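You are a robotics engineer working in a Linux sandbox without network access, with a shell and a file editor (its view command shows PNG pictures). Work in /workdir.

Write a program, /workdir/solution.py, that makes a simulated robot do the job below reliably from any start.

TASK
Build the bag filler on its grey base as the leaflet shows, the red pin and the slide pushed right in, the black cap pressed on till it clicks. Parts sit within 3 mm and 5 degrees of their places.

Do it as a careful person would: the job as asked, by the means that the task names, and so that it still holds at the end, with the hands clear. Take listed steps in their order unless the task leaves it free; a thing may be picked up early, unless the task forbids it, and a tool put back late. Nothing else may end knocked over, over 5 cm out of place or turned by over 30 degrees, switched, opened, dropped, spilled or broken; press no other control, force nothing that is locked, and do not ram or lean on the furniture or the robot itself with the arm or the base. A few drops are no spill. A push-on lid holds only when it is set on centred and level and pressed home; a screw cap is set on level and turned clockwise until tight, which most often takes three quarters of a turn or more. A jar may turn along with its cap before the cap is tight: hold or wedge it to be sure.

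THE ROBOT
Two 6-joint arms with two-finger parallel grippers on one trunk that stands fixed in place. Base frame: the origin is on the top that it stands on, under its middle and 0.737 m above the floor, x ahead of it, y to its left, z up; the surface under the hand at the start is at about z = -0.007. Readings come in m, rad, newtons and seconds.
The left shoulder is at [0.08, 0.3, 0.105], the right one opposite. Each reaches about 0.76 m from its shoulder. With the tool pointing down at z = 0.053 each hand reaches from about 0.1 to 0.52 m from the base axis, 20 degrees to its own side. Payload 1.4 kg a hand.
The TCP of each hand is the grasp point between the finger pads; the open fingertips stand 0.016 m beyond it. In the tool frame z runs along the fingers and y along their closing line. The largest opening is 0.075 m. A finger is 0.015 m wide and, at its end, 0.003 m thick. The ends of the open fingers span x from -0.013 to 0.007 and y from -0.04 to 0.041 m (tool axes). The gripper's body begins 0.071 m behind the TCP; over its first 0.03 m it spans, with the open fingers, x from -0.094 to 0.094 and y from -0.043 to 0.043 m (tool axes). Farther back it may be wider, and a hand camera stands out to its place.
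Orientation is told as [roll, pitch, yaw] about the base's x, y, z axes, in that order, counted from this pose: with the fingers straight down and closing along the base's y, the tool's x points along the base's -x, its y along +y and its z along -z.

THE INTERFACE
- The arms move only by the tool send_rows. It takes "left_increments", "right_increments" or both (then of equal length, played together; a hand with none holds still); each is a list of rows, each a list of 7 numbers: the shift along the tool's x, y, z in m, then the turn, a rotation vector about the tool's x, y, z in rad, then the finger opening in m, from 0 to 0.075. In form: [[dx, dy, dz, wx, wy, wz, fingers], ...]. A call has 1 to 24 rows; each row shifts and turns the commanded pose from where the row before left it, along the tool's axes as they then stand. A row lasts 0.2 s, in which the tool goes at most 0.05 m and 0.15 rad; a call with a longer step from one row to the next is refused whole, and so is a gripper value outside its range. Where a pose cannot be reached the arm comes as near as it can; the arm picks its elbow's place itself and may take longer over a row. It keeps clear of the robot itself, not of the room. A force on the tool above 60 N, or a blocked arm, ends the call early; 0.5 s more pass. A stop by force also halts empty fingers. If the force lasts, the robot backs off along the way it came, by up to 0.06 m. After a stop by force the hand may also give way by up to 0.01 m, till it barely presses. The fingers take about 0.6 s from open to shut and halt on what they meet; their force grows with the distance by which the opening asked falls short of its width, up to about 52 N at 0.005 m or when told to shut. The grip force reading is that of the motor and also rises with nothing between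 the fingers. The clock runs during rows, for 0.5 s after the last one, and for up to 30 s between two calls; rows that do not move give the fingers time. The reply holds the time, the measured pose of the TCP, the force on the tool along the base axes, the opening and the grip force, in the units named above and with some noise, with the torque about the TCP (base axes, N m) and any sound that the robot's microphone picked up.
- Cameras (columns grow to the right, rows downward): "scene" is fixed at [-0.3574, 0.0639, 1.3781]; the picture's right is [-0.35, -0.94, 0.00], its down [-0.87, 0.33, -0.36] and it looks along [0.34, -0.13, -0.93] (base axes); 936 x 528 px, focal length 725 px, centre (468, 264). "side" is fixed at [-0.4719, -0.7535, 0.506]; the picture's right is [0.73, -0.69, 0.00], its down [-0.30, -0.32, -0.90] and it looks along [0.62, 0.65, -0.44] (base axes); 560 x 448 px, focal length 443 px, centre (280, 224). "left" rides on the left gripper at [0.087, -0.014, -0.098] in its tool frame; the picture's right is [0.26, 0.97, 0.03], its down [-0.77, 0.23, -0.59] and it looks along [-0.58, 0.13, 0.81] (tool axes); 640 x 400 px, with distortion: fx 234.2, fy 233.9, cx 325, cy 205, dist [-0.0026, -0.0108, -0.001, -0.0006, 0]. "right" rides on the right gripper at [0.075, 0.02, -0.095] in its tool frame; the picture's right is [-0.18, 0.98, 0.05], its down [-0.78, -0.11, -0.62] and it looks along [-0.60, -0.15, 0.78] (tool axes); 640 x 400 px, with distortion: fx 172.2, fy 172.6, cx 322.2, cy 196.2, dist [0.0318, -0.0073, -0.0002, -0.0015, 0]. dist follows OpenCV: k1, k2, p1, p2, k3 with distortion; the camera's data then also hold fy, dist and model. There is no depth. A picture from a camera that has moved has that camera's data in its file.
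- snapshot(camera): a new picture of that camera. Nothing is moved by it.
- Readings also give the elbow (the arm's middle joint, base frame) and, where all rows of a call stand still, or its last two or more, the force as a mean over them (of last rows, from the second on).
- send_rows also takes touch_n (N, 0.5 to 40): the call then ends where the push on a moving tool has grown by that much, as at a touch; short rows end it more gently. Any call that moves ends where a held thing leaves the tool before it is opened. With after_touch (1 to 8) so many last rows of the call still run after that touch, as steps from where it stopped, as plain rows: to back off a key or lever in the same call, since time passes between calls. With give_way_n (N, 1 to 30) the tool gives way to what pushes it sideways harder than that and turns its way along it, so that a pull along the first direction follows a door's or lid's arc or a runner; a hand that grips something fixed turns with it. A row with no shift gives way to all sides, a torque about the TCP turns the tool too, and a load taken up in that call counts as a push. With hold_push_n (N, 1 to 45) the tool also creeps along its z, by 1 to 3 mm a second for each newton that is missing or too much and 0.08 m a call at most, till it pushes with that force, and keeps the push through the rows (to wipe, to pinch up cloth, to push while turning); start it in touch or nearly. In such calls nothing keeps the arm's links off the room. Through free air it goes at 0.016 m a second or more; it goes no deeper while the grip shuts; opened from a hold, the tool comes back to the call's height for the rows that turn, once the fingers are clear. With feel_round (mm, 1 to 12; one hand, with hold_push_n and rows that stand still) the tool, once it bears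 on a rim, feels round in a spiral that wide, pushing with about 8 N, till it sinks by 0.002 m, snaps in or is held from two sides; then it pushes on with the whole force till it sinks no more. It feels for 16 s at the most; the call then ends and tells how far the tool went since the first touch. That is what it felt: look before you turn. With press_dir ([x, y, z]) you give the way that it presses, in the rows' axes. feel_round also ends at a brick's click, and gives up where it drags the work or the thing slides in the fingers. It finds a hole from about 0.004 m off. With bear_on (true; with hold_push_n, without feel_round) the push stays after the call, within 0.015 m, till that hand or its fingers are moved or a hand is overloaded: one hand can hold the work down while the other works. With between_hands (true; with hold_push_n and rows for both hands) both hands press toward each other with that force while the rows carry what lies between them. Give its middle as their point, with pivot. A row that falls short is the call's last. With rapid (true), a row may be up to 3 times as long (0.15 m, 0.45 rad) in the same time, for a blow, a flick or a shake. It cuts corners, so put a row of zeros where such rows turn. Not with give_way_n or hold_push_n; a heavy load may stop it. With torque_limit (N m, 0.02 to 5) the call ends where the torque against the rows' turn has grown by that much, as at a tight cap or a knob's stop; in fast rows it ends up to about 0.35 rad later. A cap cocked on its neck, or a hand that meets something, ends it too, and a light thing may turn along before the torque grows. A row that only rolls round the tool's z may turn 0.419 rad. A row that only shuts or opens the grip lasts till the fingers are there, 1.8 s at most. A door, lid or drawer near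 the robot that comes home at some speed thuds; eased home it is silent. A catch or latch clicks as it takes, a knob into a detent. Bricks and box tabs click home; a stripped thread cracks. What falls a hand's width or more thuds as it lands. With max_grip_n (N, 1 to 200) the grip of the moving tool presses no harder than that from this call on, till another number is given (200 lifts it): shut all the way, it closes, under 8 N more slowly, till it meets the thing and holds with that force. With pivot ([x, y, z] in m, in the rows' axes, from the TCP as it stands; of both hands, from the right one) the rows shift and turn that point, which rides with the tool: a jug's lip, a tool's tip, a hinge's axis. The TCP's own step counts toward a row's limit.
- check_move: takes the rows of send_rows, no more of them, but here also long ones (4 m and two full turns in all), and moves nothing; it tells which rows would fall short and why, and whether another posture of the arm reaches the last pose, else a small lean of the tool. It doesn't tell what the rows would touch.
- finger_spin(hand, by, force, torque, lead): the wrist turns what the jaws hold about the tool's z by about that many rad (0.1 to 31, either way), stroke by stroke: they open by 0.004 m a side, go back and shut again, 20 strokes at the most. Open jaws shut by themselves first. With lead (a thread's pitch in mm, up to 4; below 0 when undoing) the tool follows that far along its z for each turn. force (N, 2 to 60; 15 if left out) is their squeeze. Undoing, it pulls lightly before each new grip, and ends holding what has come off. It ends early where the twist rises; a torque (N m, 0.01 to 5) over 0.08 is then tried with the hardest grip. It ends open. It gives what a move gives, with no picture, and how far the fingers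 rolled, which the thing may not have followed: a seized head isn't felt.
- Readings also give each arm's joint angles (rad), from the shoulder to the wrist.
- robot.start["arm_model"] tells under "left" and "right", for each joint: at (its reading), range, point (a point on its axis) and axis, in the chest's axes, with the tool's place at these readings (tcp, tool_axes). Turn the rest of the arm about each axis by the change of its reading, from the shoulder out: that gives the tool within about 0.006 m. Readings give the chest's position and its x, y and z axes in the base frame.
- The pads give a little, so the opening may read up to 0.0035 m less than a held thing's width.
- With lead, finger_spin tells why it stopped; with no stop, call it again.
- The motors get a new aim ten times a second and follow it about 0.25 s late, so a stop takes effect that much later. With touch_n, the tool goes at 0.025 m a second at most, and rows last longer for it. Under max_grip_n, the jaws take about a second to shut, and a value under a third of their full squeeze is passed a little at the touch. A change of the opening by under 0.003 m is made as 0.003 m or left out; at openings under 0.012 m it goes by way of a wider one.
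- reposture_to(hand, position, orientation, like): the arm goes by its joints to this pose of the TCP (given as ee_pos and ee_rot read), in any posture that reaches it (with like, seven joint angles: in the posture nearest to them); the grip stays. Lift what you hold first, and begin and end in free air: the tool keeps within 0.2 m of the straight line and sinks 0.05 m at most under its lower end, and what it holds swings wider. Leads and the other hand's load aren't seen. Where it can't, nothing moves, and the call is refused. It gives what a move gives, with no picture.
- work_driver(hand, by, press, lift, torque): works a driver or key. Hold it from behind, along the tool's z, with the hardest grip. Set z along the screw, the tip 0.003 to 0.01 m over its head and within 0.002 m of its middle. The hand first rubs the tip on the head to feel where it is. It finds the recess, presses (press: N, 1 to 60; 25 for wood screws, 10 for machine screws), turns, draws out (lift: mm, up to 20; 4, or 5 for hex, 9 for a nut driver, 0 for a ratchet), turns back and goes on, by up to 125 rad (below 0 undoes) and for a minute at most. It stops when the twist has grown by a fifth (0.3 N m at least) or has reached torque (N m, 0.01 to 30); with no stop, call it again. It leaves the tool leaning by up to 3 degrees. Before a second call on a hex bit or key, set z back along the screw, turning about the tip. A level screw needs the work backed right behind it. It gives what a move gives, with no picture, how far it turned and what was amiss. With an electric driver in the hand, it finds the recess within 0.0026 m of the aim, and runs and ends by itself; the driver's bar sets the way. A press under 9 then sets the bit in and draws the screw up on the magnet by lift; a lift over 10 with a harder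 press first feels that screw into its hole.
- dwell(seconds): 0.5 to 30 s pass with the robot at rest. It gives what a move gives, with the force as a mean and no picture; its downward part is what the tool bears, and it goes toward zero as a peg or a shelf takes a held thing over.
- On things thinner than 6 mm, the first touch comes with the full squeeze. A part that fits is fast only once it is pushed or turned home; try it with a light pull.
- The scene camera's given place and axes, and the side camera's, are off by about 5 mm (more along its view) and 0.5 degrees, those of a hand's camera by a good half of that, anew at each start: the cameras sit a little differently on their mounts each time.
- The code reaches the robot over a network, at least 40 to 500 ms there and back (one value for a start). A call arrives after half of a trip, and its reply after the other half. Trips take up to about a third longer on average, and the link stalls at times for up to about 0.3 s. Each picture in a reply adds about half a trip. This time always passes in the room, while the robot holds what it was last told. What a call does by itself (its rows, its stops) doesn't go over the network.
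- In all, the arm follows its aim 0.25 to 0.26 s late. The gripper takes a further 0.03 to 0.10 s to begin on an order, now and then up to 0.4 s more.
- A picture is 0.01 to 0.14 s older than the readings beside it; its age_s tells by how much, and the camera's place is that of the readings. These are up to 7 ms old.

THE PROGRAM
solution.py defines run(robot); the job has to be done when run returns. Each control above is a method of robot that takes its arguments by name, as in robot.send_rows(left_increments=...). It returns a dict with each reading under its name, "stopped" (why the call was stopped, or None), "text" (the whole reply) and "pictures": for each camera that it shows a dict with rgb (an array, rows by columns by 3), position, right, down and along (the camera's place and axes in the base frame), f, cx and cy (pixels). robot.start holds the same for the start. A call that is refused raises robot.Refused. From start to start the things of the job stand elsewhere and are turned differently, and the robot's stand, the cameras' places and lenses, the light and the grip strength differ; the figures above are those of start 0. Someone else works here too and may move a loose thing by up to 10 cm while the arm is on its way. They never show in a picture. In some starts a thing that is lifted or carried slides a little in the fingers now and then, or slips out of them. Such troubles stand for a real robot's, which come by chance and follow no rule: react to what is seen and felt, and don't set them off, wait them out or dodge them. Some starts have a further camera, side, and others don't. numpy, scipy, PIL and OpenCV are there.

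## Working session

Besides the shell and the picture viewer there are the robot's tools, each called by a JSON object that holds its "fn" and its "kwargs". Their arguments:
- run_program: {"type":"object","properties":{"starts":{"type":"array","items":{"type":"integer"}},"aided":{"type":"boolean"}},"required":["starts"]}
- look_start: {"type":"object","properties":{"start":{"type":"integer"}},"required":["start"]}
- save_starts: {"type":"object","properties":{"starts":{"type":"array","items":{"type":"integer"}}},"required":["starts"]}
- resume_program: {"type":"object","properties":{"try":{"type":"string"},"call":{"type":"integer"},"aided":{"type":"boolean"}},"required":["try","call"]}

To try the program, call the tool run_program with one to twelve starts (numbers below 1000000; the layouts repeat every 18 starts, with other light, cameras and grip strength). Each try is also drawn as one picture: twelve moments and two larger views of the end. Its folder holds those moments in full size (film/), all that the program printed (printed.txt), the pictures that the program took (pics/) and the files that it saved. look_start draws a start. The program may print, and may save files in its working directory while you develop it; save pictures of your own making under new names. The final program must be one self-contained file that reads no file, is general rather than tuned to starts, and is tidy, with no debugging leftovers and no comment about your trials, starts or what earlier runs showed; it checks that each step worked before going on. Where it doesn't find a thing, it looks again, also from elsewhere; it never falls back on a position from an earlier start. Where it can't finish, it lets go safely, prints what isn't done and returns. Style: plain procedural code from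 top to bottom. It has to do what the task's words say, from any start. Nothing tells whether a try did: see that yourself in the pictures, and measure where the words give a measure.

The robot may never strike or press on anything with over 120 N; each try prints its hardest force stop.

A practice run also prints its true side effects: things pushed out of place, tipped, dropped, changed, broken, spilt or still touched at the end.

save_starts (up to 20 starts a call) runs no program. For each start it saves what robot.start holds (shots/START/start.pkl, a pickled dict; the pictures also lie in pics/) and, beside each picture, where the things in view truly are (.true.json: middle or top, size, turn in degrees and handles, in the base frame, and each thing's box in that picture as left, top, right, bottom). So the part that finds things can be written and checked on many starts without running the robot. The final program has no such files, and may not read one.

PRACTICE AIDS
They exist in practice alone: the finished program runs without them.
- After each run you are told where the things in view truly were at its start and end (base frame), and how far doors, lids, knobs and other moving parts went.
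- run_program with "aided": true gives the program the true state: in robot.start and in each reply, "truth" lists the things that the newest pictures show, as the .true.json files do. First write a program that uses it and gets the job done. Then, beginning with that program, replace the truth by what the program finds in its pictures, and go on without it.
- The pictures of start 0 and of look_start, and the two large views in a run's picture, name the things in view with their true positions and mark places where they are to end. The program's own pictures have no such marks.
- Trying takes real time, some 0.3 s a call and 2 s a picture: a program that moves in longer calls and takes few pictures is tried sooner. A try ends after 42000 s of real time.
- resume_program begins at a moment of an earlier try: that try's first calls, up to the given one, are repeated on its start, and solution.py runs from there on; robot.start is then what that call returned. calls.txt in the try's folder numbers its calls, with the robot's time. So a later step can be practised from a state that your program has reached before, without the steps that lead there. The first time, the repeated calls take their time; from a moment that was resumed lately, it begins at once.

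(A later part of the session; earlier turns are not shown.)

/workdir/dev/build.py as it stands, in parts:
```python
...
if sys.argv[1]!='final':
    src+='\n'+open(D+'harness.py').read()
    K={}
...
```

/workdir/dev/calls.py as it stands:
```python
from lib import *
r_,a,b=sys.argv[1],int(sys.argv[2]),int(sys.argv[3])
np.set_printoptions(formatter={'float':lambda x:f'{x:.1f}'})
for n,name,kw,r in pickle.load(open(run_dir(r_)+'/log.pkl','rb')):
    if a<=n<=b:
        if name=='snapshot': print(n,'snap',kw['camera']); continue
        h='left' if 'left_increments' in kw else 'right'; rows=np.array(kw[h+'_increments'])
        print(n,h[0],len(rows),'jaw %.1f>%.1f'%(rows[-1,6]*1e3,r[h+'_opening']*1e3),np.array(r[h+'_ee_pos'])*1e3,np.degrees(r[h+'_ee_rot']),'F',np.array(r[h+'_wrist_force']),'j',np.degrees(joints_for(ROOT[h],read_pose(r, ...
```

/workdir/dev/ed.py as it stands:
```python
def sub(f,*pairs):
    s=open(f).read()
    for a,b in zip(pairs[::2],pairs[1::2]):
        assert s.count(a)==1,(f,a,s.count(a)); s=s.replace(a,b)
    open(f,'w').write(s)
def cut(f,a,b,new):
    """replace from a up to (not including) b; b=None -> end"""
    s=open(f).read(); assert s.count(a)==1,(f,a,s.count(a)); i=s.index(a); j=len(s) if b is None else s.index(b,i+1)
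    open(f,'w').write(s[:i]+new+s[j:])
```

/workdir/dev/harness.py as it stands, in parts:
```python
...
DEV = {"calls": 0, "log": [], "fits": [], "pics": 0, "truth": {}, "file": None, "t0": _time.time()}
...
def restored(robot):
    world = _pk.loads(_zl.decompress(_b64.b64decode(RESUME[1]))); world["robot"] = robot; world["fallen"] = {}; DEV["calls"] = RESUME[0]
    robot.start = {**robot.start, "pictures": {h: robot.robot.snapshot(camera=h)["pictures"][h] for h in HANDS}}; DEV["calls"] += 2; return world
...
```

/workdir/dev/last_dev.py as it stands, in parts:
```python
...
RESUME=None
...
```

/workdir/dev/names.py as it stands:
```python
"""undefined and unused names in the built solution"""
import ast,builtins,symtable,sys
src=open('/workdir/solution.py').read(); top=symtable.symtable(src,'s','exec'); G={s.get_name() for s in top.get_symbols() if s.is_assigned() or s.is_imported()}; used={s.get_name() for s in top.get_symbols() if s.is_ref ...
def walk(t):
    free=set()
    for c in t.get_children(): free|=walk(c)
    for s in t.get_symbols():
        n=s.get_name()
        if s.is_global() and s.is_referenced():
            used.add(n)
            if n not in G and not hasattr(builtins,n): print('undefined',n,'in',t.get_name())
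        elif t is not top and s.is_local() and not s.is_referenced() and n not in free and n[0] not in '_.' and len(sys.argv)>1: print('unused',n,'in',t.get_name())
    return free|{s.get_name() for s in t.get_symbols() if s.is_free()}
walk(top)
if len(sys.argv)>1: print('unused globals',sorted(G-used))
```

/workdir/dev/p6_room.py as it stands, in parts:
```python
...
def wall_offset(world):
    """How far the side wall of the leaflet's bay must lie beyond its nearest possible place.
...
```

```bash
cd /workdir/dev; cat p11_steps.py
```

```text
# ---------------------------------------------------------------- taking and setting down

PADS = np.array([0, 0, 0.008])


def rest_on(world, name, parent, pose, deviations):
    """Makes the thing ride on the parent, and takes in that it lies in this pose there, within the deviations."""
    attach(world, name, parent)
    learn(world, errors_of(name), between(world["value"][name], pose), deviations)


def squeeze(world, hand, name, grip):
    """Shuts the fingers on the part, which centres it between them. Tells whether they hold it."""
    set_jaws(world, hand, 0.0)
    if not -4 * MM < world["opening"][hand] - grip["width"] < 3 * MM:
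        if world["opening"][hand] < grip["width"] / 2:
            forget(world, name)
        return False
    attach(world, name, hand)
    world["held width"] = world["opening"][hand]
    doubt(world, name, spread(0.7, 3, 0.7, 4, 1.5, 4), PADS)
    held = world["value"][name]
    grip_now = held @ grip["pose"]
    rows = np.array([np.r_[0, 1, 0, np.cross(PADS - held[:3, 3], (0, 1, 0))], np.eye(6)[3], np.eye(6)[5]])
    learn(world, rows @ errors_of(name), np.array([-apply(grip_now, PADS)[1], -grip_now[2, 1], grip_now[0, 1]]), [0.4 * MM, 0.015, 0.015])
    return True


def see_held(world, views, name):
    """Finds how the part lies between the fingers, where it may have slid. Tells whether the pictures show it."""
    fall = DOWN @ where(world, world["parent"][name])[:3, :3] * [1, 0, 1]
    doubt(world, name, spread(0.7, 0.15, 0.7, 0.4, 2, 0.4), PADS)
    slid = [unsure(world, name, spread(3.5, 0.3, 3.5, 1, 7, 1), far * MM * fall, PADS) for far in (2, 14, 27)]
    return recognise(world, views, [name], slid)


def soundly_held(world, name, plan):
    """Whether both pads still bear on the part."""
    pads = np.array([(0, side * plan["grip"]["width"] / 2, 0.009) for side in FINGER])
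    return (abs(world["opening"][plan["hand"]] - plan["grip"]["width"]) < 4 * MM
            and distance(BODY[name], apply(inv(world["value"][name]), pads)).max() < 3 * MM)


def clings(world, hand, name, held):
    """Whether the part, which was held in this pose, has stayed on one of the opened fingers."""
    view, matches = see(world, hand), []
    for side in FINGER:
        trial, moved = at_readings(world, world["read"]), side * (world["opening"][hand] - world["held width"]) / 2
        believe(trial, name, hand, shift(0, moved, 0) @ held, spread(1, 1, 1, 1.5, 1.5, 1.5))
        matches.append(fit(trial, view, shapes_of([name]))[0])
    log(" clings?", np.array(matches) * 100, fit(world, view, shapes_of([name]))[0] * 100)
    return max(matches) > 0.58 and max(matches) > fit(world, view, shapes_of([name]))[0] + 0.15


def let_go(world, hand, opening, parent="table"):
    """Eases the arm, opens the hand and draws it back. A part that comes along is put back and wiped off the finger."""
    name, start = held_by(world, hand), where(world, hand)
    held = world["value"].get(name)
    send(world, hand, np.array([world["read"][hand]] * 2))
    if name:
        attach(world, name, parent)
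        doubt(world, name, spread(1, 1, 1, 1.5, 1.5, 1.5))
    set_jaws(world, hand, opening)
    glide(world, hand, where(world, hand) @ BACK, 0.012, 0.4)
    for force in (18, 24, 30):
        if not (name and clings(world, hand, name, held)):
            break
        glide(world, hand, start, 3 * MM, 0.3)
        exert(world, hand, [start] * 12, np.outer(np.sin(np.linspace(0, np.pi, 12)), force * DOWN), PADS, 0.5)
        glide(world, hand, start @ BACK, 0.012, 0.4)


def approach(world, hand, pose, opening):
    """Travels to a little above the pose, so that the arm's sag does no harm. Tells whether it got there."""
    joints = joints_for(root(world, hand), pose)
    return reachable(world, hand, joints) and any(travel(world, hand, joints - raised * np.eye(6)[1], opening)
                                                  for raised in (0.04, 0.015))


def pick(world, name, plan):
    """Takes the part as planned and lifts it. Tells whether the hand has it."""
    hand, grip, parent = plan["hand"], plan["grip"], world["parent"][name]
    world["value"][name] = world["value"][name] @ plan["twist"]
    if not approach(world, hand, where(world, name) @ grip["pose"] @ BACK, grip["opening"]):
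        return False
    for back in (0.045, 0.022):
        glide(world, hand, where(world, name) @ grip["pose"] @ shift(0, 0, -back), 4 * MM)
        if not recognise(world, [see(world, hand)], [name], [unsure(world, name, spread(6, 6, 0.5, 0.5, 0.5, 5))]):
            glide(world, hand, where(world, name) @ grip["pose"] @ BACK, 8 * MM)
            return False
    if glide(world, hand, where(world, name) @ grip["pose"], pace=0.3) and squeeze(world, hand, name, grip):
        plan["origin"], start = where(world, name), where(world, hand)
        glide(world, hand, shift(plan["lift"]) @ start, 8 * MM, 0.3)
        view = see(world, hand)
        if see_held(world, [view], name) or not edge_pieces(world, view, shapes_of([name])):
            return True
        glide(world, hand, shift(0.05 * plan["lift"]) @ start, 3 * MM, 0.2)
    let_go(world, hand, grip["opening"], parent)
    return False


def bring(world, name, hand, pose):
    """Carries the part to the pose, and looks on the way whether it has slid. Tells whether it is there."""
    park(world, OTHER[hand])
    for raised in (0.13, 0):
        joints = joints_for(root(world, hand), pose @ inv(world["value"][name])) - raised * np.eye(6)[1]
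        there = reachable(world, hand, joints) and travel(world, hand, joints)
        if there and raised:
            see_held(world, [see(world, hand)], name)
    return there


def set_down(world, name, plan):
    """Puts the held part on the planned spot, or on another, or back where it came from, or else on what is under it."""
    hand, lift = plan["hand"], UP * 0.04
    for spots in (plan["spots"], free_spots(world, name), plan["origin"][None], free_spots(world, name, True)):
        spot = destination(world, name, plan, spots, lift) if len(spots) else None
        if spot is not None and bring(world, name, hand, shift(0.7 * lift) @ spot):
            see_held(world, [see(world, hand)], name)
            tool = spot @ inv(world["value"][name])
            glide(world, hand, shift(0, 0, 0.012) @ tool)
            exert(world, hand, [shift(0, 0, z * MM) @ tool for z in np.linspace(10, -4, 8)], shake=FADING / 2)
            return let_go(world, hand, plan["grip"]["opening"])
    for _ in range(5):
        gap = room(world, hand, true_joints(world, hand)[None], carried_by(world, hand, 0.075), surroundings(world))[0]
        glide(world, hand, shift(0, 0, -max(gap, 0)) @ where(world, hand), 5 * MM)
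    let_go(world, hand, plan["grip"]["opening"])
    lose(world, name, "had to be set down where it was")


# ---------------------------------------------------------------- putting a part in its place

def mouth_of(world, name, plan):
    """The pose of the part's leading end as it begins to enter, and how deep it goes in from there while it is held."""
    part, goal, way = PARTS[name], goal_of(world, name), way_out(world, name)
    entry = goal @ plan["short"]
    depth = part["depth"] - (entry - goal)[:3, 3] @ way
    return shift(way * depth) @ entry @ shift(part["tip"]), depth


def tool_for(world, name, plan, height):
    """The tool pose that holds the part's leading end so far out from the mouth of its place."""
    return shift(way_out(world, name) * height) @ mouth_of(world, name, plan)[0] @ inv(world["value"][name] @ shift(PARTS[name]["tip"]))


def height_over(world, name, plan):
    """How far the part's leading end is out from the mouth of its place."""
    return (apply(where(world, name), PARTS[name]["tip"]) - mouth_of(world, name, plan)[0][:3, 3]) @ way_out(world, name)


def sight(world, name, plan):
    """Looks at the held part and at its place with both hands' cameras. Tells whether both are where they should be."""
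    hand = plan["hand"]
    glide(world, hand, tool_for(world, name, plan, 0.7 * HOVER), 3 * MM)
    views = [see(world, hand)]
    seen = int(see_work(world, views[0]))
    for _ in range(2 - seen):
        mouth, depth = mouth_of(world, name, plan)
        points = mouth[:3, 3] + np.outer([-0.005, 0.015], way_out(world, name))
        across = unit(np.cross((where(world, views[0]["camera"]) - mouth)[:3, 3], UP))
        seated = tool_for(world, name, plan, -depth)
        avoid = (gripper(seated, 0.075) + gripper(seated @ BACK, 0.075) + [(BODY[name], goal_of(world, name))]
                 + [(CAMERA, pose @ world["mount"][hand]) for pose in (seated, seated @ BACK)])
        view = look_at(world, [OTHER[hand]], points, [across + 0.4 * UP, -across + 0.4 * UP], 0.15, avoid)
        if view and see_work(world, view):
            views, seen = [view] + views, seen + 1
    if not seen:
        locate(world, "base")
        return False
    return see_held(world, views, name) and missed_by(world, hand, tool_for(world, name, plan, 0.7 * HOVER)) < 0.03


def insert(world, name, plan, attempt):
    """Enters one edge of the leaning part, draws it against the wall, rights it and works it in. Tells whether it is."""
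    hand, part, way = plan["hand"], PARTS[name], way_out(world, name)
    mouth, depth = mouth_of(world, name, plan)
    grip = world["value"][name] @ shift(part["tip"])
    sides = part["sides"] @ where(world, "base")[:3, :3].T * np.sign(part["reach"])
    toward = sides[np.argsort(sides @ (mouth[:3, 3] - shoulder(hand)))[attempt % len(sides)]]
    axis, offset = np.cross(way, toward) * np.sign(part["reach"]) * part["lean"], part["lean"] * 0.033

    def poses(start, end, count):
        """From one to another height, shift toward the wall and share of the lean."""
        return [nudged(mouth, np.r_[way * up + toward * aside, axis * lean]) @ inv(grip)
                for up, aside, lean in np.linspace(start, end, count)]

    above = abs(part["reach"]) * part["lean"] + 4 * MM
    if not glide(world, hand, poses((above, -offset, 1), (0, 0, 0), 1)[0], 0.8 * MM):
        log(" unsteady", off_goal(world, name))
        return False
    log(" hover", off_goal(world, name))
    down, drag, point, rising = -2.5 * way, 0.6 * toward, grip[:3, 3], np.linspace(0, 1, 8)[:, None]
    exert(world, hand, poses((above, -offset, 1), (-4 * MM, -offset, 1), 10), shake=0.8)
    log(" touch", off_goal(world, name))
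    if part["lean"]:
        level = height_over(world, name, plan)
        exert(world, hand, poses((level - 2 * MM, -offset, 1), (level - MM, MM, 1), 8), (0.6 * down + drag) * rising, point, 0.8)
        log(" drag ", off_goal(world, name))
        level = height_over(world, name, plan)
        exert(world, hand, poses((level - MM, MM, 1), (level - 2 * MM, 0.5 * MM, -0.15), 12), 0.8 * down + drag, point, 0.8)
        log(" erect", off_goal(world, name))
    for force in (0.4, 1, 2, 4):
        level = height_over(world, name, plan)
        end = max(level - 0.03 if level < -3 * MM else level - 6 * MM, -depth - MM)
        exert(world, hand, poses((level - MM, 0, 0), (end, 0, 0), 12), force * down, point, 0.8)
        if name == "pin":
            see_work(world, see(world, hand))
        log(" push ", off_goal(world, name), world["reply"][hand + "_wrist_force"])
        gained = level - height_over(world, name, plan)
        if level - gained < 1 * MM - depth or (gained < 1 * MM and level > -3 * MM):
            break
    exert(world, hand, [where(world, hand)] * 6, 0.6 * down, point, FADING[2:] / 2)
    log(" relax", off_goal(world, name))
    return level - gained + depth < min(8 * MM, 0.6 * depth)


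def deliver(world, name, plan):
    """Puts the held part in its place and lets go of it; where this grip won't do, it is set down instead."""
    hand = plan["hand"]
    for attempt in range(0 if len(plan["spots"]) else 5):
        entry = destination(world, name, plan, *entries(world, name))
        if entry is None or not soundly_held(world, name, plan):
            log("grip won't do", entry is None)
            break
        plan["short"] = inv(goal_of(world, name)) @ entry
        hover = tool_for(world, name, plan, HOVER)
        if missed_by(world, hand, hover) > 0.025 and not bring(world, name, hand, hover @ world["value"][name]):
            log("not brought")
            break
        if sight(world, name, plan):
            if insert(world, name, plan, attempt):
                return let_go(world, hand, plan["grip"]["opening"], PARTS[name]["parent"])
            out = way_out(world, name) * (HOVER - height_over(world, name, plan))
            glide(world, hand, shift(out) @ where(world, hand), 6 * MM, 0.2)
    log("set down")
    if "short" in plan:
        world["failed"][hand].append(tool_for(world, name, plan, -mouth_of(world, name, plan)[1]))
    set_down(world, name, plan)


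# ---------------------------------------------------------------- checking a part and pushing it home

def misfit(world, name):
    """How far the part is out of its place, in shares of what may pass."""
    part, pose, goal, middle = PARTS[name], where(world, name), goal_of(world, name), BODY[name]["middle"]
    offsets = inv(goal @ part["turns"]) @ pose
    offset = offsets[np.trace(offsets, axis1=1, axis2=2).argmax()]
    angles = between(np.eye(4), offset)[3:5 if len(part["turns"]) > 4 else 6]
    limits = (2.6 - np.abs(part["push"]) * (1.0 if part["force"] else 0.6)) * MM
    return max(np.abs((apply(offset, middle) - middle) / limits).max(), np.linalg.norm(angles) / np.radians(4))


def inspect(world, name, views, slack):
    """Finds how the part lies at its place. Tells whether the pictures show it there."""
    views = [view for view in views if view and see_work(world, view)]
    raised = where(world, PARTS[name]["parent"])[:3, :3].T @ way_out(world, name) * PARTS[name]["depth"] / 2
    others = [unsure(world, name, slack), unsure(world, name, 2 * slack, raised)]
    return bool(views) and recognise(world, views, [name], others) and has_colour(world, views, name)


def side_view(world, name, hands):
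    """A picture of the part from across the way that it is pushed in."""
    sides = (where(world, "base") @ about_z(2 if name in ("pin", "slide") else 8))[:, :3, 0] + 0.6 * UP
    button = apply(where(world, name), PARTS[name]["button"] + np.outer([0, 0.008], PARTS[name]["push"]))
    return look_at(world, hands, button if PARTS[name]["force"] else outline_of(world, name), sides, 0.13 + BODY[name]["radius"] / 2)


def press_options(world, hand, name, wrists):
    """For each set of wrist angles: the cost of pushing with them, the fingers' touching point, and the joint angles at
    the end and at the start of the push."""
    part = PARTS[name]
    start, end = apply(where(world, name), part["button"]), apply(goal_of(world, name), part["button"])
    direction = goal_of(world, name)[:3, :3] @ part["push"]
    swing = np.arctan2(*(end - shoulder(hand))[1::-1])
    axes = tool_pose(root(world, hand), np.c_[np.tile([swing, 0, 0], (len(wrists), 1)), wrists])[:, :3, :3]
    inward = direction @ axes
    tips = (np.tanh(inward * [5, 5, 0]) * [6, 2.5, 0] + [0, 0, 16]) * MM
    joints = joints_for(root(world, hand), np.array([pose_of(axes, point - (axes @ tips[..., None])[..., 0])
                                        for point in (end, start - 0.02 * direction)]))
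    leads = torques_for(hand, joints[0], tips, part["force"] * direction) / STIFFNESS
    spare = joint_room(np.array([joints[0], joints[1], joints[0] + leads]) - joint_error(world, hand)).min(0)
    costs = (2 * (1 - inward[:, 2]) + 6 * np.abs(leads[:, 3:]).sum(1) + 8 * np.abs(leads[:, :3]).sum(1)
             + 3 * np.maximum(0.25 - spare, 0) + ((joints[0] / [4, 3, 9, 9, 2.5, 3.5]) ** 2).sum(1))
    return np.where((spare > 0.04) & (inward[:, 2] > 0.3), costs, np.inf), tips, joints


def plan_press(world, hand, name):
    """The best way for the shut fingertips to push the part home: its cost, the tool's last pose, the touching point."""
    carried, plan = hand_balls(world, hand, 0.0), {"hand": hand, "cost": np.inf}
    wrists = world["dice"].uniform([0.1, -1.3, -1.8], [2.4, 1.3, 1.8], (6000, 3))
    for width in (0.12, 0.04, 0):
        costs, tips, joints = press_options(world, hand, name, wrists)
        best = np.argsort(costs)[:min(900, np.isfinite(costs).sum())]
        if not len(best):
            break
        tools = tool_pose(root(world, hand), joints[0, best])
        free = np.minimum(*[room(world, hand, stage[best], carried, surroundings(world, [name])) for stage in joints])
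        beside = gaps([(BODY[name], goal_of(world, name))], apply(tools, carried[carried[:, 2] < 0.005, :3]), 0.0)
        costs = costs[best] + 2 * shortage(free, 0.012) + failure_costs(world, hand, tools)
        costs[np.minimum(free, beside) < 2 * MM] = np.inf
        if costs.min() < plan["cost"]:
            plan.update(cost=costs.min(), tool=tools[costs.argmin()], tip=tips[best[costs.argmin()]])
        wrists = wrists[best[costs.argmin()]] + world["dice"].normal(0, width, (500, 3)) * [1, 1, 2]
    return plan


def press(world, name, plan, force):
    """Pushes the part home with the shut fingertips, harder and harder, until it clicks or the force is reached.

    Tells whether the push could be made as planned."""
    part, hand, axes, tip = PARTS[name], plan["hand"], plan["tool"][:3, :3], plan["tip"]
    direction = goal_of(world, name)[:3, :3] @ part["push"]

    def touching(pose, gap):
        return pose_of(axes, apply(pose, part["button"]) - axes @ tip - gap * direction)

    if not (park(world, OTHER[hand]) and approach(world, hand, touching(where(world, name), 0.02), 0.0)):
        log("no press")
        return False
    glide(world, hand, shift(0, 0, 4 * MM) @ touching(where(world, name), 0.015), 4 * MM)
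    view = see(world, hand)
    see_work(world, view)
    recognise(world, [view], [name])
    start, end = touching(where(world, name), 0.005), touching(goal_of(world, name), 0)
    if missed_by(world, hand, start) > 0.03 or not glide(world, hand, start, 0.8 * MM):
        log("press unsteady")
        return False
    before = 0
    log(" press", hand, plan["cost"], direction @ axes, between(end, where(world, hand)) * U)
    amiss = exert(world, hand, nudged(start, np.linspace(0, 1, 12)[:, None] * between(start, end)), shake=0.8)
    while before < force and not amiss and not world["clicked"]:
        log("   ", before, between(end, where(world, hand)) * U, world["reply"][hand + "_wrist_force"])
        forces = np.linspace(before, min(before + (8 if before < 30 else 4), force), 6)
        amiss, before = exert(world, hand, [end] * 6, np.outer(forces, direction), tip, 0.5), forces[-1]
    log("   ", before, between(end, where(world, hand)) * U, world["reply"][hand + "_wrist_force"])
    if not amiss:
        exert(world, hand, [end] * 6, np.outer(np.linspace(before, 0, 6), direction), tip)
    glide(world, hand, shift(0, 0, 5 * MM) @ touching(goal_of(world, name), 0.025), 8 * MM)
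    along = np.abs(part["pose"][:3, :3] @ part["push"])
    believe(world, name, part["parent"], part["pose"], spread(*(0.7 + 2 * along), 1, 1, 1))
    doubt(world, "base", spread(1, 1, 0, 0, 0, 0.7))
    return not amiss


def push_home(world, name):
    """Presses the part until it clicks, if it is the cap, or else is seen to be right in. Tells whether it is."""
    part = PARTS[name]
    along, rear = np.abs(part["pose"][:3, :3] @ part["push"]), (part["button"] + BODY[name]["middle"]) / 2
    for attempt in range(4):
        aside = np.cross(apply(inv(goal_of(world, name)) @ where(world, name), rear) - rear, part["push"])
        plan = min([plan_press(world, hand, name) for hand in HANDS], key=lambda option: option["cost"])
        if np.linalg.norm(aside) > 6 * MM or not np.isfinite(plan["cost"]):
            log("no push", aside, plan["cost"])
            break
        if not press(world, name, plan, part["force"] + 1.5 * attempt):
            world["failed"][plan["hand"]].append(plan["tool"])
        seen = inspect(world, name, [side_view(world, name, HANDS)], spread(*(0.5 + 4 * along), 1, 1, 1))
        log("pressed", off_goal(world, name), misfit(world, name))
        if world["clicked"] if name == "cap" else seen and misfit(world, name) < 0.85 + 0.2 * attempt:
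            return True
    return False


def seat(world, name, hands, leeway):
    """Checks the part at its place, first from where these hands are, and pushes it home where it has to be.

    Tells whether it sits right."""
    slack, pushed = spread(2, 4, 2, 2, 2, 2) if name == "pin" else spread(4, 4, 4, 6, 6, 6), PARTS[name]["force"] > 0
    doubt(world, "base", spread(0.7, 0.7, 0, 0, 0, 0.3))
    seen = inspect(world, name, [see(world, hand) for hand in hands], slack)
    for hand in HANDS:
        log("let go", seen, off_goal(world, name), misfit(world, name))
        if not seen or (misfit(world, name) > 1 and not pushed):
            doubt(world, name, slack / 4)
            seen |= inspect(world, name, [side_view(world, name, [hand])], slack)
    if name == "cap" and world["clicked"]:
        return True
    if not seen:
        forget(world, name)
    return seen and (push_home(world, name) if pushed else misfit(world, name) < leeway)
```

```bash
cd /workdir/dev; python3 - <<'E'
from ed import *
sub('harness.py','world["fallen"] = {}; DEV["calls"] = RESUME[0]','world["fallen"] = world["fallen"] if isinstance(world.get("fallen"), dict) else {}; world.setdefault("wall", wall_offset(world)); DEV["calls"] = RESUME[0]')
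E
ls ../runs/039_start213/cp_* ../runs/039_start209/cp_* ../runs/039_start215/cp_*; python3 build.py m6 resume='../runs/039_start213/cp_*end.pkl'; python3 names.py; cat build.py
```

```text
../runs/039_start209/cp_0042_dish.pkl
../runs/039_start209/cp_0075_column.pkl
../runs/039_start209/cp_0112_pin.pkl
../runs/039_start209/cp_0228_end.pkl
../runs/039_start213/cp_0040_dish.pkl
../runs/039_start213/cp_0073_column.pkl
../runs/039_start213/cp_0112_pin.pkl
../runs/039_start213/cp_0273_end.pkl
../runs/039_start215/cp_0040_dish.pkl
../runs/039_start215/cp_0097_column.pkl
../runs/039_start215/cp_0165_pin.pkl
../runs/039_start215/cp_0335_head.pkl
../runs/039_start215/cp_0408_cap.pkl
../runs/039_start215/cp_0461_spout.pkl
../runs/039_start215/cp_0494_slide.pkl
../runs/039_start215/cp_0545_cover.pkl
../runs/039_start215/cp_0609_hopper.pkl
../runs/039_start215/cp_0645_lid.pkl
../runs/039_start215/cp_0741_end.pkl
resume call 273 ../runs/039_start213/cp_0273_end.pkl
undefined lead in state
"""build.py MAIN [start=N] [resume=path] -> /workdir/solution.py ; MAIN 'final' gives the clean file"""
import sys,pickle,zlib,base64,json,glob,re
os_=dict(a.split('=') for a in sys.argv[2:]); D='/workdir/dev/'
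src=''.join(open(D+f+'.py').read() for f in open(D+'order.txt').read().split()).rstrip()+'\n'
if sys.argv[1]!='final':
    src+='\n'+open(D+'harness.py').read()
    K={}
    if 'start' in os_:
        sys.path.insert(0,D); import lib
        for k in lib.STARTS:
            if k%18==int(os_['start'])%18: K={**lib.truth(k),**K}
        K.update(lib.truth(int(os_['start'])))
    src+=f'KNOWN={K!r}\nDROPS={os_.get("drops","")!r}\n'
    if 'resume' in os_:
        f=glob.glob(os_['resume'])[0]; n=int(re.search(r'cp_(\d+)',f).group(1)); print('resume call',n,f)
        src+=f"RESUME=({n},{base64.b64encode(zlib.compress(open(f,'rb').read()))!r})\n"
    else: src+='RESUME=None\n'
    src+=open(D+sys.argv[1]+'.py').read()
else: src=''.join(l for l in src.splitlines(True) if not l.lstrip().startswith('log('))
compile(src,'solution.py','exec'); open('/workdir/solution.py','w').write(src)
```

{"fn": "resume_program", "kwargs": {"try": "039_start213", "call": 273, "aided": true}}

```text
start 213: the program ran to its end; ended at 1720 s after 455 calls; force stops 0; side effects: none; picture: runs/040_start213/film.png
truly, at the start (base frame, m): filler base middle [0.304, 0.033, 0.025], turned -173.0 degrees; spill dish middle [0.46, 0.066, 0.005], turned -84.0 degrees; filler column middle [0.558, 0.34, 0.079], turned -141.0 degrees; red locking pin middle [0.165, 0.334, 0.019], turned -74.0 degrees; filler head middle [0.271, 0.296, 0.035], turned -88.0 degrees; bag spout middle [0.34, -0.089, 0.022], turned 28.0 degrees; portion slide middle [0.332, -0.286, 0.016], turned -173.0 degrees; slide cover middle [0.157, -0.129, 0.006], turned -168.0 degrees; cracker hopper middle [0.585, -0.199, 0.037], turned -168.0 degrees; hopper lid middle [0.467, -0.097, 0.009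], turned -77.0 degrees; column cap middle [0.089, 0.14, 0.002], turned -2.0 degrees; insulating bar middle [0.373, -0.394, 0.001], turned 41.0 degrees; filler parts board middle [0.279, 0.293, 0.01], turned -74.0 degrees; black arm grip middle [0.556, -0.372, 0.004], turned -40.0 degrees; jaw cover middle [0.411, -0.479, 0.0], turned 12.0 degrees; brass terminal nut middle [0.453, -0.547, 0.002], turned -119.0 degrees
truly, at the end (base frame, m): filler base middle [0.304, 0.033, 0.025], turned -173.0 degrees; spill dish middle [0.279, 0.072, 0.017], turned 8.0 degrees; filler column middle [0.362, 0.005, 0.091], turned -173.0 degrees; filler head middle [0.313, 0.027, 0.124], turned -173.0 degrees; bag spout middle [0.279, 0.071, 0.092], turned 19.0 degrees; portion slide middle [0.288, -0.011, 0.144], turned -173.0 degrees; slide cover middle [0.287, -0.004, 0.156], turned -173.0 degrees; cracker hopper middle [0.286, -0.005, 0.193], turned -133.0 degrees; hopper lid middle [0.285, -0.005, 0.242], turned -54.0 degrees; column cap middle [0.361, 0.005, 0.174], turned -70.0 degrees
the bag filler is built
```

```bash
cd /workdir/runs/040_start213; grep -v "base+" log.txt | cut -c1-150 | head -50; grep still log.txt; cd ../../dev; python3 build.py m6 resume='../runs/039_start209/cp_*end.pkl'
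```

```text
[275] == checkpoint pin 452s
[279]  find pin 0.87 1s [158.8 518.4 5.9]
[281]  see l281 pin 70 68 moved [0.2 -0.0 -0.5 -10.6 2.1 1.3] err [-0.4 3.6 -1.8] yaw 6.3 tilt 96.6/90
[281] pin left cost 10.9 spots 0 [2.7 0.0 9.8] [-0.0 0.9 0.4] [-1.0 -0.0 -0.0]
[286]  see l286 pin 65 67 moved [0.8 0.8 -1.8 1.3 -0.2 0.1] err [0.4 4.6 -3.5] yaw -2.9 tilt 96.6/90
[288]  see l288 pin 68 68 moved [0.3 0.1 -0.5 0.2 -0.6 -0.1] err [0.7 4.6 -3.7] yaw -2.7 tilt 96.0/90
[298]  see l298 pin 64 67 moved [0.2 0.1 -0.3 -0.1 -0.2 -0.4] err [0.9 4.5 -3.9] yaw -3.0 tilt 95.7/90
[298] pin left cost 16.2 spots 1 [5.9 0.0 11.8] [0.0 1.0 -0.1] [-1.0 -0.0 -0.0]
[302]  see l302 pin 67 69 moved [0.1 -0.1 -0.0 -0.2 -0.2 0.2] err [1.0 4.5 -3.9] yaw -0.4 tilt 95.5/90
[304]  see l304 pin 71 71 moved [0.1 -0.0 -0.1 -0.1 -0.1 0.1] err [1.1 4.5 -3.9] yaw -0.3 tilt 95.5/90
[314]  see l314 pin 63 69 moved [-0.4 0.8 -0.2 0.1 -2.0 1.0] err [0.8 5.8 -3.2] yaw 1.1 tilt 93.5/90
[314] pin left cost 18.2 spots 1 [5.5 0.0 13.4] [0.0 0.9 -0.4] [-1.0 -0.0 -0.0]
[318]  see l318 pin 70 70 moved [0.2 -0.6 0.0 -0.1 0.5 0.2] err [1.0 5.3 -3.4] yaw 1.3 tilt 93.9/90
[320]  see l320 pin 68 69 moved [0.3 0.2 -0.2 0.2 0.4 0.3] err [1.4 5.7 -3.8] yaw 1.5 tilt 94.4/90
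[330]  see l330 pin 65 65 moved [0.9 0.5 -0.5 0.0 -0.2 -0.2] err [2.2 6.0 -4.2] yaw 1.3 tilt 94.2/90
[330] pin left cost 20.5 spots 1 [3.0 0.0 10.6] [-0.0 1.0 0.1] [-1.0 -0.0 -0.0]
[334]  see l334 pin 69 68 moved [0.8 0.4 -0.3 0.1 -0.3 -0.0] err [3.0 6.5 -4.4] yaw 0.6 tilt 93.9/90
[336]  see l336 pin 68 69 moved [0.2 -0.4 0.1 -0.1 -0.2 0.1] err [3.2 6.1 -4.2] yaw 0.9 tilt 93.6/90
[344]  see l344 pin 79 79 80 70 moved [0.0 0.4 0.3 0.4 1.1 0.3] err [5.3 4.5 -2.0] yaw -6.2 tilt 94.8/86
[344] set down
[347]  see l347 pin 81 81 82 50 moved [0.3 -0.1 -0.2 0.1 0.0 0.1] err [2.8 -3.0 -1.1] yaw 16.0 tilt 84.1/95
[349]  see l349 pin 80 80 79 52 moved [0.1 -0.0 -0.1 -0.0 -0.0 -0.2] err [3.4 -2.2 -2.1] yaw -0.7 tilt 89.8/90
[358]  clings? [19.5 18.8] 66.98892665268139
[362]  see l362 pin 65 63 moved [1.5 5.3 0.8 0.7 0.0 -3.8] err [1.5 -4.1 -0.8] yaw -3.7 tilt 90.5/90
[362] pin right cost 2.9 spots 0 [-5.9 -0.0 10.2] [-0.0 1.0 0.1] [1.0 0.0 0.0]
[367]  see r367 pin 76 78 moved [-0.8 1.3 -0.2 1.4 0.4 2.6] err [1.4 -1.7 -1.4] yaw -1.2 tilt 91.6/90
[369]  see r369 pin 71 73 moved [0.0 -0.0 -0.0 0.0 -0.3 0.4] err [1.5 -1.6 -1.4] yaw -0.7 tilt 91.4/90
[373]  see r373 pin 76 76 75 45 moved [0.1 0.6 -0.6 -0.5 -1.1 0.1] err [-0.1 -0.5 -1.2] yaw 0.1 tilt 90.2/90
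[375]  see r375 pin 79 79 79 59 moved [0.3 0.6 -0.7 0.7 0.2 -0.2] err [2.9 -0.7 -0.1] yaw -19.0 tilt 97.4/84
[379]  see r379 pin 71 70 71 46 moved [0.4 0.2 -0.3 0.0 -0.1 -0.4] err [2.1 -0.4 -2.2] yaw 5.0 tilt 89.3/91
[381]  hover [0.1 -42.2 -0.1 0.3 -0.3 -0.1]
[382]  touch [-1.5 -36.4 -1.8 -0.5 0.3 0.2]
[384]  push  [-1.1 -25.9 -3.4 0.6 -0.2 0.2] [2.3, 6.6, -0.1]
[386]  push  [-1.5 -2.0 -2.8 -0.4 0.0 0.0] [1.2, 7.3, -0.6]
[387]  relax [-1.3 -2.0 -3.1 -0.3 0.1 -0.1]
[391]  clings? [33.7 38.0] 64.53769508416381
[393]  see r393 pin 64 63 63 moved [0.5 -0.8 -1.0 -1.6 -0.1 0.9] err [1.6 -0.1 -3.1] yaw 12.2 tilt 88.6/93
[393] let go True [-1.6 -2.0 -4.4 1.2 -0.0 1.0] 1.4868090561456513
[393] let go True [-1.6 -2.0 -4.4 1.2 -0.0 1.0] 1.4868090561456513
[398]  see l398 pin 61 moved [-0.6 -1.8 1.0 -6.8 -0.7 -5.4] err [-1.0 -2.6 1.0] yaw 6.7 tilt 81.7/93
[401]  press left 0.7032651133264681 [-0.2 -0.3 0.9] [-0.1 4.6 -3.8 -0.0 -0.1 0.1]
[402]     0 [0.4 1.7 -1.3 0.1 0.0 0.4] [3.9, 1.7, -2.7]
[403]     3.0 [0.9 1.2 -0.0 0.1 0.0 0.4] [2.1, 3.9, -2.0]
[408]  see r408 pin 74 76 74 moved [0.3 0.8 -1.4 -1.0 -0.1 0.0] err [0.4 -1.5 -0.4] yaw 12.1 tilt 88.8/93
[408] pressed [-0.4 -0.8 -1.4 1.0 -0.0 0.1] 0.49925230226849227
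[410]  see r410 dish 83 84 82 moved [-0.2 0.0 0.1 0.1 0.1 0.0] err [-1.7 -1.1 0.0] yaw 0.1 tilt 0.5/0
[410] still dish [1.4 -0.8 0.0 0.1 -0.4 1.0] 0.49319127875556085
[410] == checkpoint head 789s
[413]  see r413 head 81 81 moved [0.1 0.6 -0.8 0.5 -0.1 0.2] err [-1.6 -0.3 1.2] yaw 0.2 tilt 14.5/15
[413] head left cost 1.4 spots 0 [-6.4 46.5 60.1] [-0.0 0.4 -0.9] [-1.0 -0.0 0.0]
[410] still dish [1.4 -0.8 0.0 0.1 -0.4 1.0] 0.49319127875556085
[723] still pin [-0.5 -0.9 -0.8 -0.0 -0.0 0.3] 0.541152982237599
[725] still slide [-0.4 0.2 0.4 0.7 0.4 -0.6] 0.242348269318885
resume call 228 ../runs/039_start209/cp_0228_end.pkl
```

View /workdir/runs/040_start213/film.png

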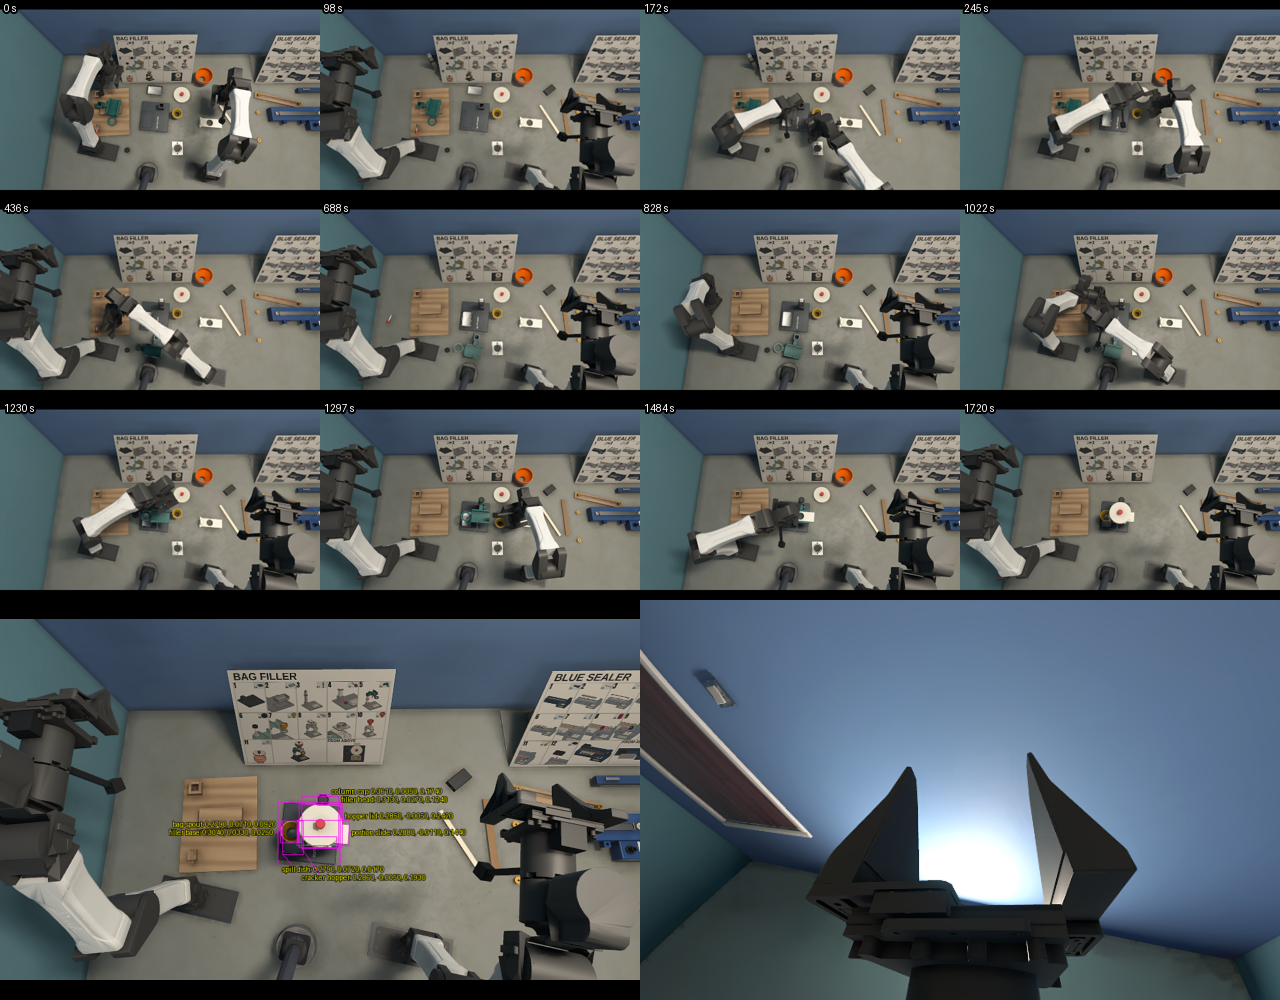

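```bash
cd /workdir/dev; python3 calls.py 040_start213 284 298; python3 calls.py 040_start213 336 345; cat p7_move.py
```

```text
284 l 8 jaw 28.0>28.7 [132.3 499.4 67.9] [34.9 -12.9 -19.4] F [2.6 0.5 1.9] j [ 64 -49  64  38  -6  77] 
285 l 9 jaw 28.0>28.7 [131.8 497.1 57.5] [32.4 -12.4 -18.7] F [0.3 -0.7 1.1] j [ 63 -46  65  37  -6  76] 
286 snap left
287 l 10 jaw 28.0>28.7 [145.2 507.7 37.4] [34.1 -13.3 -19.9] F [0.2 -0.4 -0.6] j [ 61 -42  69  26  -6  75] 
288 snap left
289 l 10 jaw 28.0>28.7 [153.0 516.9 25.7] [34.7 -13.6 -19.7] F [-2.8 -6.5 8.6] j [ 60 -37  71  19  -5  74] 
290 l 9 jaw 28.0>28.7 [152.7 516.4 23.4] [34.1 -13.9 -19.2] F [-6.1 -12.8 19.5] j [ 60 -36  71  19  -5  74] 
291 l 10 jaw 28.0>28.7 [152.3 516.7 23.0] [33.8 -13.7 -19.1] F [-8.5 -18.0 26.7] j [ 60 -35  71  19  -5  74] 
292 l 10 jaw 28.0>28.7 [152.2 516.7 22.9] [34.0 -13.6 -19.3] F [-8.3 -21.2 29.4] j [ 60 -36  71  19  -5  74] 
293 l 2 jaw 28.0>28.3 [152.9 517.4 26.3] [34.6 -13.7 -19.3] F [-1.1 -2.0 1.2] j [ 60 -36  71  19  -5  73] 
294 l 11 jaw 28.0>28.7 [136.1 497.5 63.8] [34.7 -13.7 -19.2] F [1.7 0.1 0.1] j [ 62 -48  65  37  -6  75] 
295 snap scene
296 l 13 jaw 28.0>28.7 [196.0 479.2 63.5] [12.2 38.4 -15.9] F [-2.1 0.5 0.6] j [23 16 29 70 33 36] 
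297 l 1 jaw 75.0>74.9 [196.5 478.9 63.4] [12.1 38.5 -16.1] F [-1.2 0.5 -0.3] j [23 16 29 70 33 36] 
298 snap left
336 snap left
337 l 10 jaw 28.0>28.3 [162.1 518.6 22.8] [24.2 -4.0 -8.7] F [0.1 -4.6 6.5] j [ 50 -18  58  28   9  59] 
338 l 9 jaw 28.0>28.3 [161.9 519.0 22.4] [23.9 -3.6 -8.5] F [1.0 -7.5 14.0] j [ 49 -18  58  28  10  59] 
339 l 10 jaw 28.0>28.3 [161.7 518.8 22.1] [24.0 -3.7 -8.5] F [0.3 -9.9 18.5] j [ 50 -18  58  28  10  59] 
340 l 10 jaw 28.0>28.3 [160.9 518.5 20.4] [23.9 -3.9 -8.4] F [1.5 -10.4 20.0] j [ 50 -18  58  27   9  59] 
341 l 1 jaw 0.0>16.8 [160.3 514.0 18.0] [22.6 -4.0 -8.4] F [0.8 -11.6 20.4] j [ 50 -18  58  28   9  59] 
342 l 13 jaw 0.0>16.8 [157.1 514.7 54.9] [22.2 -3.3 -8.1] F [0.5 -0.1 0.0] j [ 50 -21  51  39   9  59] 
343 l 10 jaw 0.0>16.8 [159.9 513.1 68.0] [22.7 -3.8 -8.4] F [-1.0 -0.5 -0.6] j [ 49 -23  49  42   9  59] 
344 snap left
345 l 24 jaw 0.0>16.8 [366.0 -67.3 189.4] [-6.8 -34.1 -28.4] F [3.2 -3.8 1.9] j [-51  26 -28  58   6 -18] 
# ---------------------------------------------------------------- moving

PARKED = np.array([0.0, -0.15, -0.85, 1.1, 0.0, 0.0])
LOOKOUT = np.array([0.0, -0.2, 0.0, 1.47, 0.0, 0.0])
HIGH = 0.22
STIFFNESS = np.array([80.0, 80, 80, 10, 10, 10])
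MOST_SAG = spread(12, 12, 15, 4.5, 4.5, 4.5)
SHAKE = np.radians([0.4, 0.8, -0.8, 0.8, -0.5, 0.5])
FADING = np.array([1.6, 1.3, 1.1, 0.9, 0.7, 0.5, 0.3, 0])


def take_in(world, reply):
    world["reply"] = reply
    for sound in re.findall(r"\b(snap|click|pop)\b", reply["text"]):
        world["clicked"] = sound != "pop"
    for hand in HANDS:
        note_hand(world, hand, read_pose(reply, hand))
        world["opening"][hand] = reply[hand + "_opening"]


def lose(world, name, how):
    """Notes where a part has left the fingers against the plan, and breaks off the work on it with a RuntimeError."""
    world["fallen"][name] = where(world, name)[:2, 3]
    forget(world, name)
    raise RuntimeError(f"the {name} {how}")


def check_holds(world):
    for hand in HANDS:
        if held_by(world, hand) and world["opening"][hand] < 0.5 * world["held width"]:
            lose(world, held_by(world, hand), "has slipped out of the fingers")


def aims_for(world, hand, joints, leads=0.0):
    """The poses to command for true joint angles, with these leads and the one that bears the held part."""
    held = held_by(world, hand)
    middle = apply(world["value"][held], BODY[held]["skin"].mean(0)) if held else np.zeros(3)
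    leads = leads + torques_for(hand, joints, middle, UP * WEIGHT.get(held, 0)) / STIFFNESS
    return tool_pose(ROOT[hand], np.clip(joints - joint_error(world, hand) - droop(hand, joints) + leads, LOWEST, HIGHEST))


def shaking(sizes):
    """Leads that go to and fro from row to row, which keeps the joints from sticking."""
    return np.outer(sizes * (-1.0) ** np.arange(len(sizes)), SHAKE)


def sag(world, hand):
    """How far the commanded pose lies beyond the one that should hold the hand where it is."""
    return between(aims_for(world, hand, true_joints(world, hand)), world["aim"][hand])


def row_lengths(steps):
    return np.maximum(np.linalg.norm(steps[:, :3], axis=1) / 0.045, np.linalg.norm(steps[:, 3:], axis=1) / 0.135)


def send(world, hand, aims):
    """Commands the poses, one a row, with further rows where a step is too long. Gives what was amiss, or None."""
    before = np.concatenate([world["aim"][hand][None], aims[:-1]])
    steps = between(before, aims)
    counts = (row_lengths(steps) / 1.05).astype(int) + 1
    aims = np.concatenate([nudged(pose, step * np.arange(1, count + 1)[:, None] / count)
                           for pose, step, count in zip(before, steps, counts)])
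    for first in range(0, len(aims), 24):
        poses = np.concatenate([world["aim"][hand][None], aims[first:first + 24]])
        rows = np.c_[between(np.eye(4), inv(poses[:-1]) @ poses[1:]), np.full(len(poses) - 1, world["jaws"][hand])]
        try:
            reply = world["robot"].send_rows(**{hand + "_increments": rows.tolist()})
        except world["robot"].Refused:
            return "refused"
        take_in(world, reply)
        amiss = reply["stopped"] or ("out of reach" if "out of reach" in reply["text"] else None)
        world["aim"][hand] = world["read"][hand] if amiss else poses[-1]
        check_holds(world)
        if amiss:
            return amiss
    return None


def paced(world, hand, legs, pace):
    """The poses to command, row by row, for legs that are dense lists of true joint angles. Rests between legs."""
    aims, last = [], world["aim"][hand]
    for leg in legs:
        poses = np.concatenate([last[None], aims_for(world, hand, leg)])
        steps = between(poses[:-1], poses[1:])
        lengths = row_lengths(steps)
        ends = np.cumsum(lengths + 1e-9)
        stops = np.linspace(0, ends[-1], int(ends[-1] / pace) + 2)[1:]
        index = np.minimum(np.searchsorted(ends, stops), len(ends) - 1)
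        share = 1 - (ends[index] - stops) / (lengths[index] + 1e-9)
        aims += [last] * bool(aims) + list(nudged(poses[index], steps[index] * share[:, None]))
        last = aims[-1]
    return np.array(aims)


def straight(world, hand, end):
    """Joint angles along the tool's straight way to a pose."""
    start = where(world, hand)
    return joints_for(root(world, hand), nudged(start, np.linspace(0, 1, 25)[1:, None] * between(start, end)))


def missed_by(world, hand, pose):
    """How far the hand is from the pose, with a degree counted as a millimetre and a half."""
    miss = between(where(world, hand), pose)
    return np.linalg.norm(miss * [1, 1, 1, 0.085, 0.085, 0.085])


def glide(world, hand, pose, within=1.5 * MM, pace=0.5):
    """Goes straight to the pose and settles there with a fading shake, making up for the sag. Tells whether it is there.

    The commanded pose is then reckoned without that sag, so that later moves make up for it too."""
    ahead = np.zeros(6)
    for count in range(1, 5):
        leg = straight(world, hand, pose)
        if not reachable(world, hand, leg).all():
            return False
        aims = np.concatenate([paced(world, hand, [leg], pace), aims_for(world, hand, leg[-1], shaking(FADING))])
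        if send(world, hand, nudged(aims, ahead)):
            return False
        ahead += (np.clip(sag(world, hand), -MOST_SAG, MOST_SAG) - ahead) / np.sqrt(count)
        if missed_by(world, hand, pose) < within + MM * (count - 1):
            world["aim"][hand] = nudged(world["aim"][hand], -ahead)
            return True
    return False


def set_jaws(world, hand, opening):
    if opening != world["jaws"][hand]:
        world["jaws"][hand] = opening
        send(world, hand, world["aim"][hand][None])


def travel(world, hand, goal, opening=None):
    """Takes the arm round all obstacles to the joint angles. Tells whether it got there.

    For a new opening, the fingers close before the move or open after it."""
    opening = world["jaws"][hand] if opening is None else opening
    set_jaws(world, hand, min(opening, world["jaws"][hand]))
    for _ in range(3):
        if (np.abs(sag(world, hand)) > MOST_SAG).any():
            world["aim"][hand] = nudged(world["aim"][hand], -sag(world, hand))
        corners = route(world, hand, goal)
        if corners is not None:
            legs = [densely(a, b) for a, b in zip(corners, corners[1:])]
            if not send(world, hand, paced(world, hand, legs, 1.0)):
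                set_jaws(world, hand, opening)
                return True
    return False


def rise(world, hand):
    """Lifts the hand straight up over all loose things; it leans outward as far as the wrist needs."""
    start, joints = where(world, hand), true_joints(world, hand)
    lean = max(0.0, joints[1:4].sum() - 1.22) * np.array([np.sin(joints[0]), -np.cos(joints[0]), 0])
    return start[2, 3] > HIGH or glide(world, hand, nudged(start, np.r_[0, 0, HIGH - start[2, 3], lean]), 0.02)


def park(world, hand):
    """Raises the arm and swings it away from the work, out of the other one's way. Tells whether it did."""
    now, options = true_joints(world, hand), PARKED + np.outer(np.arange(-4, 5) * 0.3, np.eye(6)[0])
    busy = np.linspace(shoulder(OTHER[hand]), where(world, "base")[:3, 3], 6)
    nearest = np.linalg.norm((tool_pose(root(world, hand), options)[:, None, :3, 3] - busy)[..., :2], axis=2).min(1)
    free = room(world, hand, options, carried_by(world, hand, 0.075), surroundings(world) + other_arm(world, hand))
    costs = 8 * np.maximum(0.3 - nearest, 0) + 200 * np.maximum(0.045 - free, 0) + 0.2 * np.abs(options[:, 0] - now[0])
    return any(np.abs(now - goal).max() < 0.1 or travel(world, hand, goal) for goal in options[np.argsort(costs)[:3]])


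def exert(world, hand, poses, forces=np.zeros(3), point=np.zeros(3), shake=0.0):
    """Commands true tool poses, one a row, with the lead that makes a point of the tool press with the forces.

    Gives what was amiss, or None."""
    joints = joints_for(root(world, hand), np.array(poses))
    if not reachable(world, hand, joints, -0.15).all():
        return "out of reach"
    leads = torques_for(hand, joints, point, forces) / STIFFNESS + shaking(shake * np.ones(len(poses)))
    return send(world, hand, aims_for(world, hand, joints, leads))
```

```bash
cd /workdir/dev; python3 build.py m6; python3 names.py; mkdir -p bak13; cp p*.py bak13/
```

```text
undefined lead in state
```

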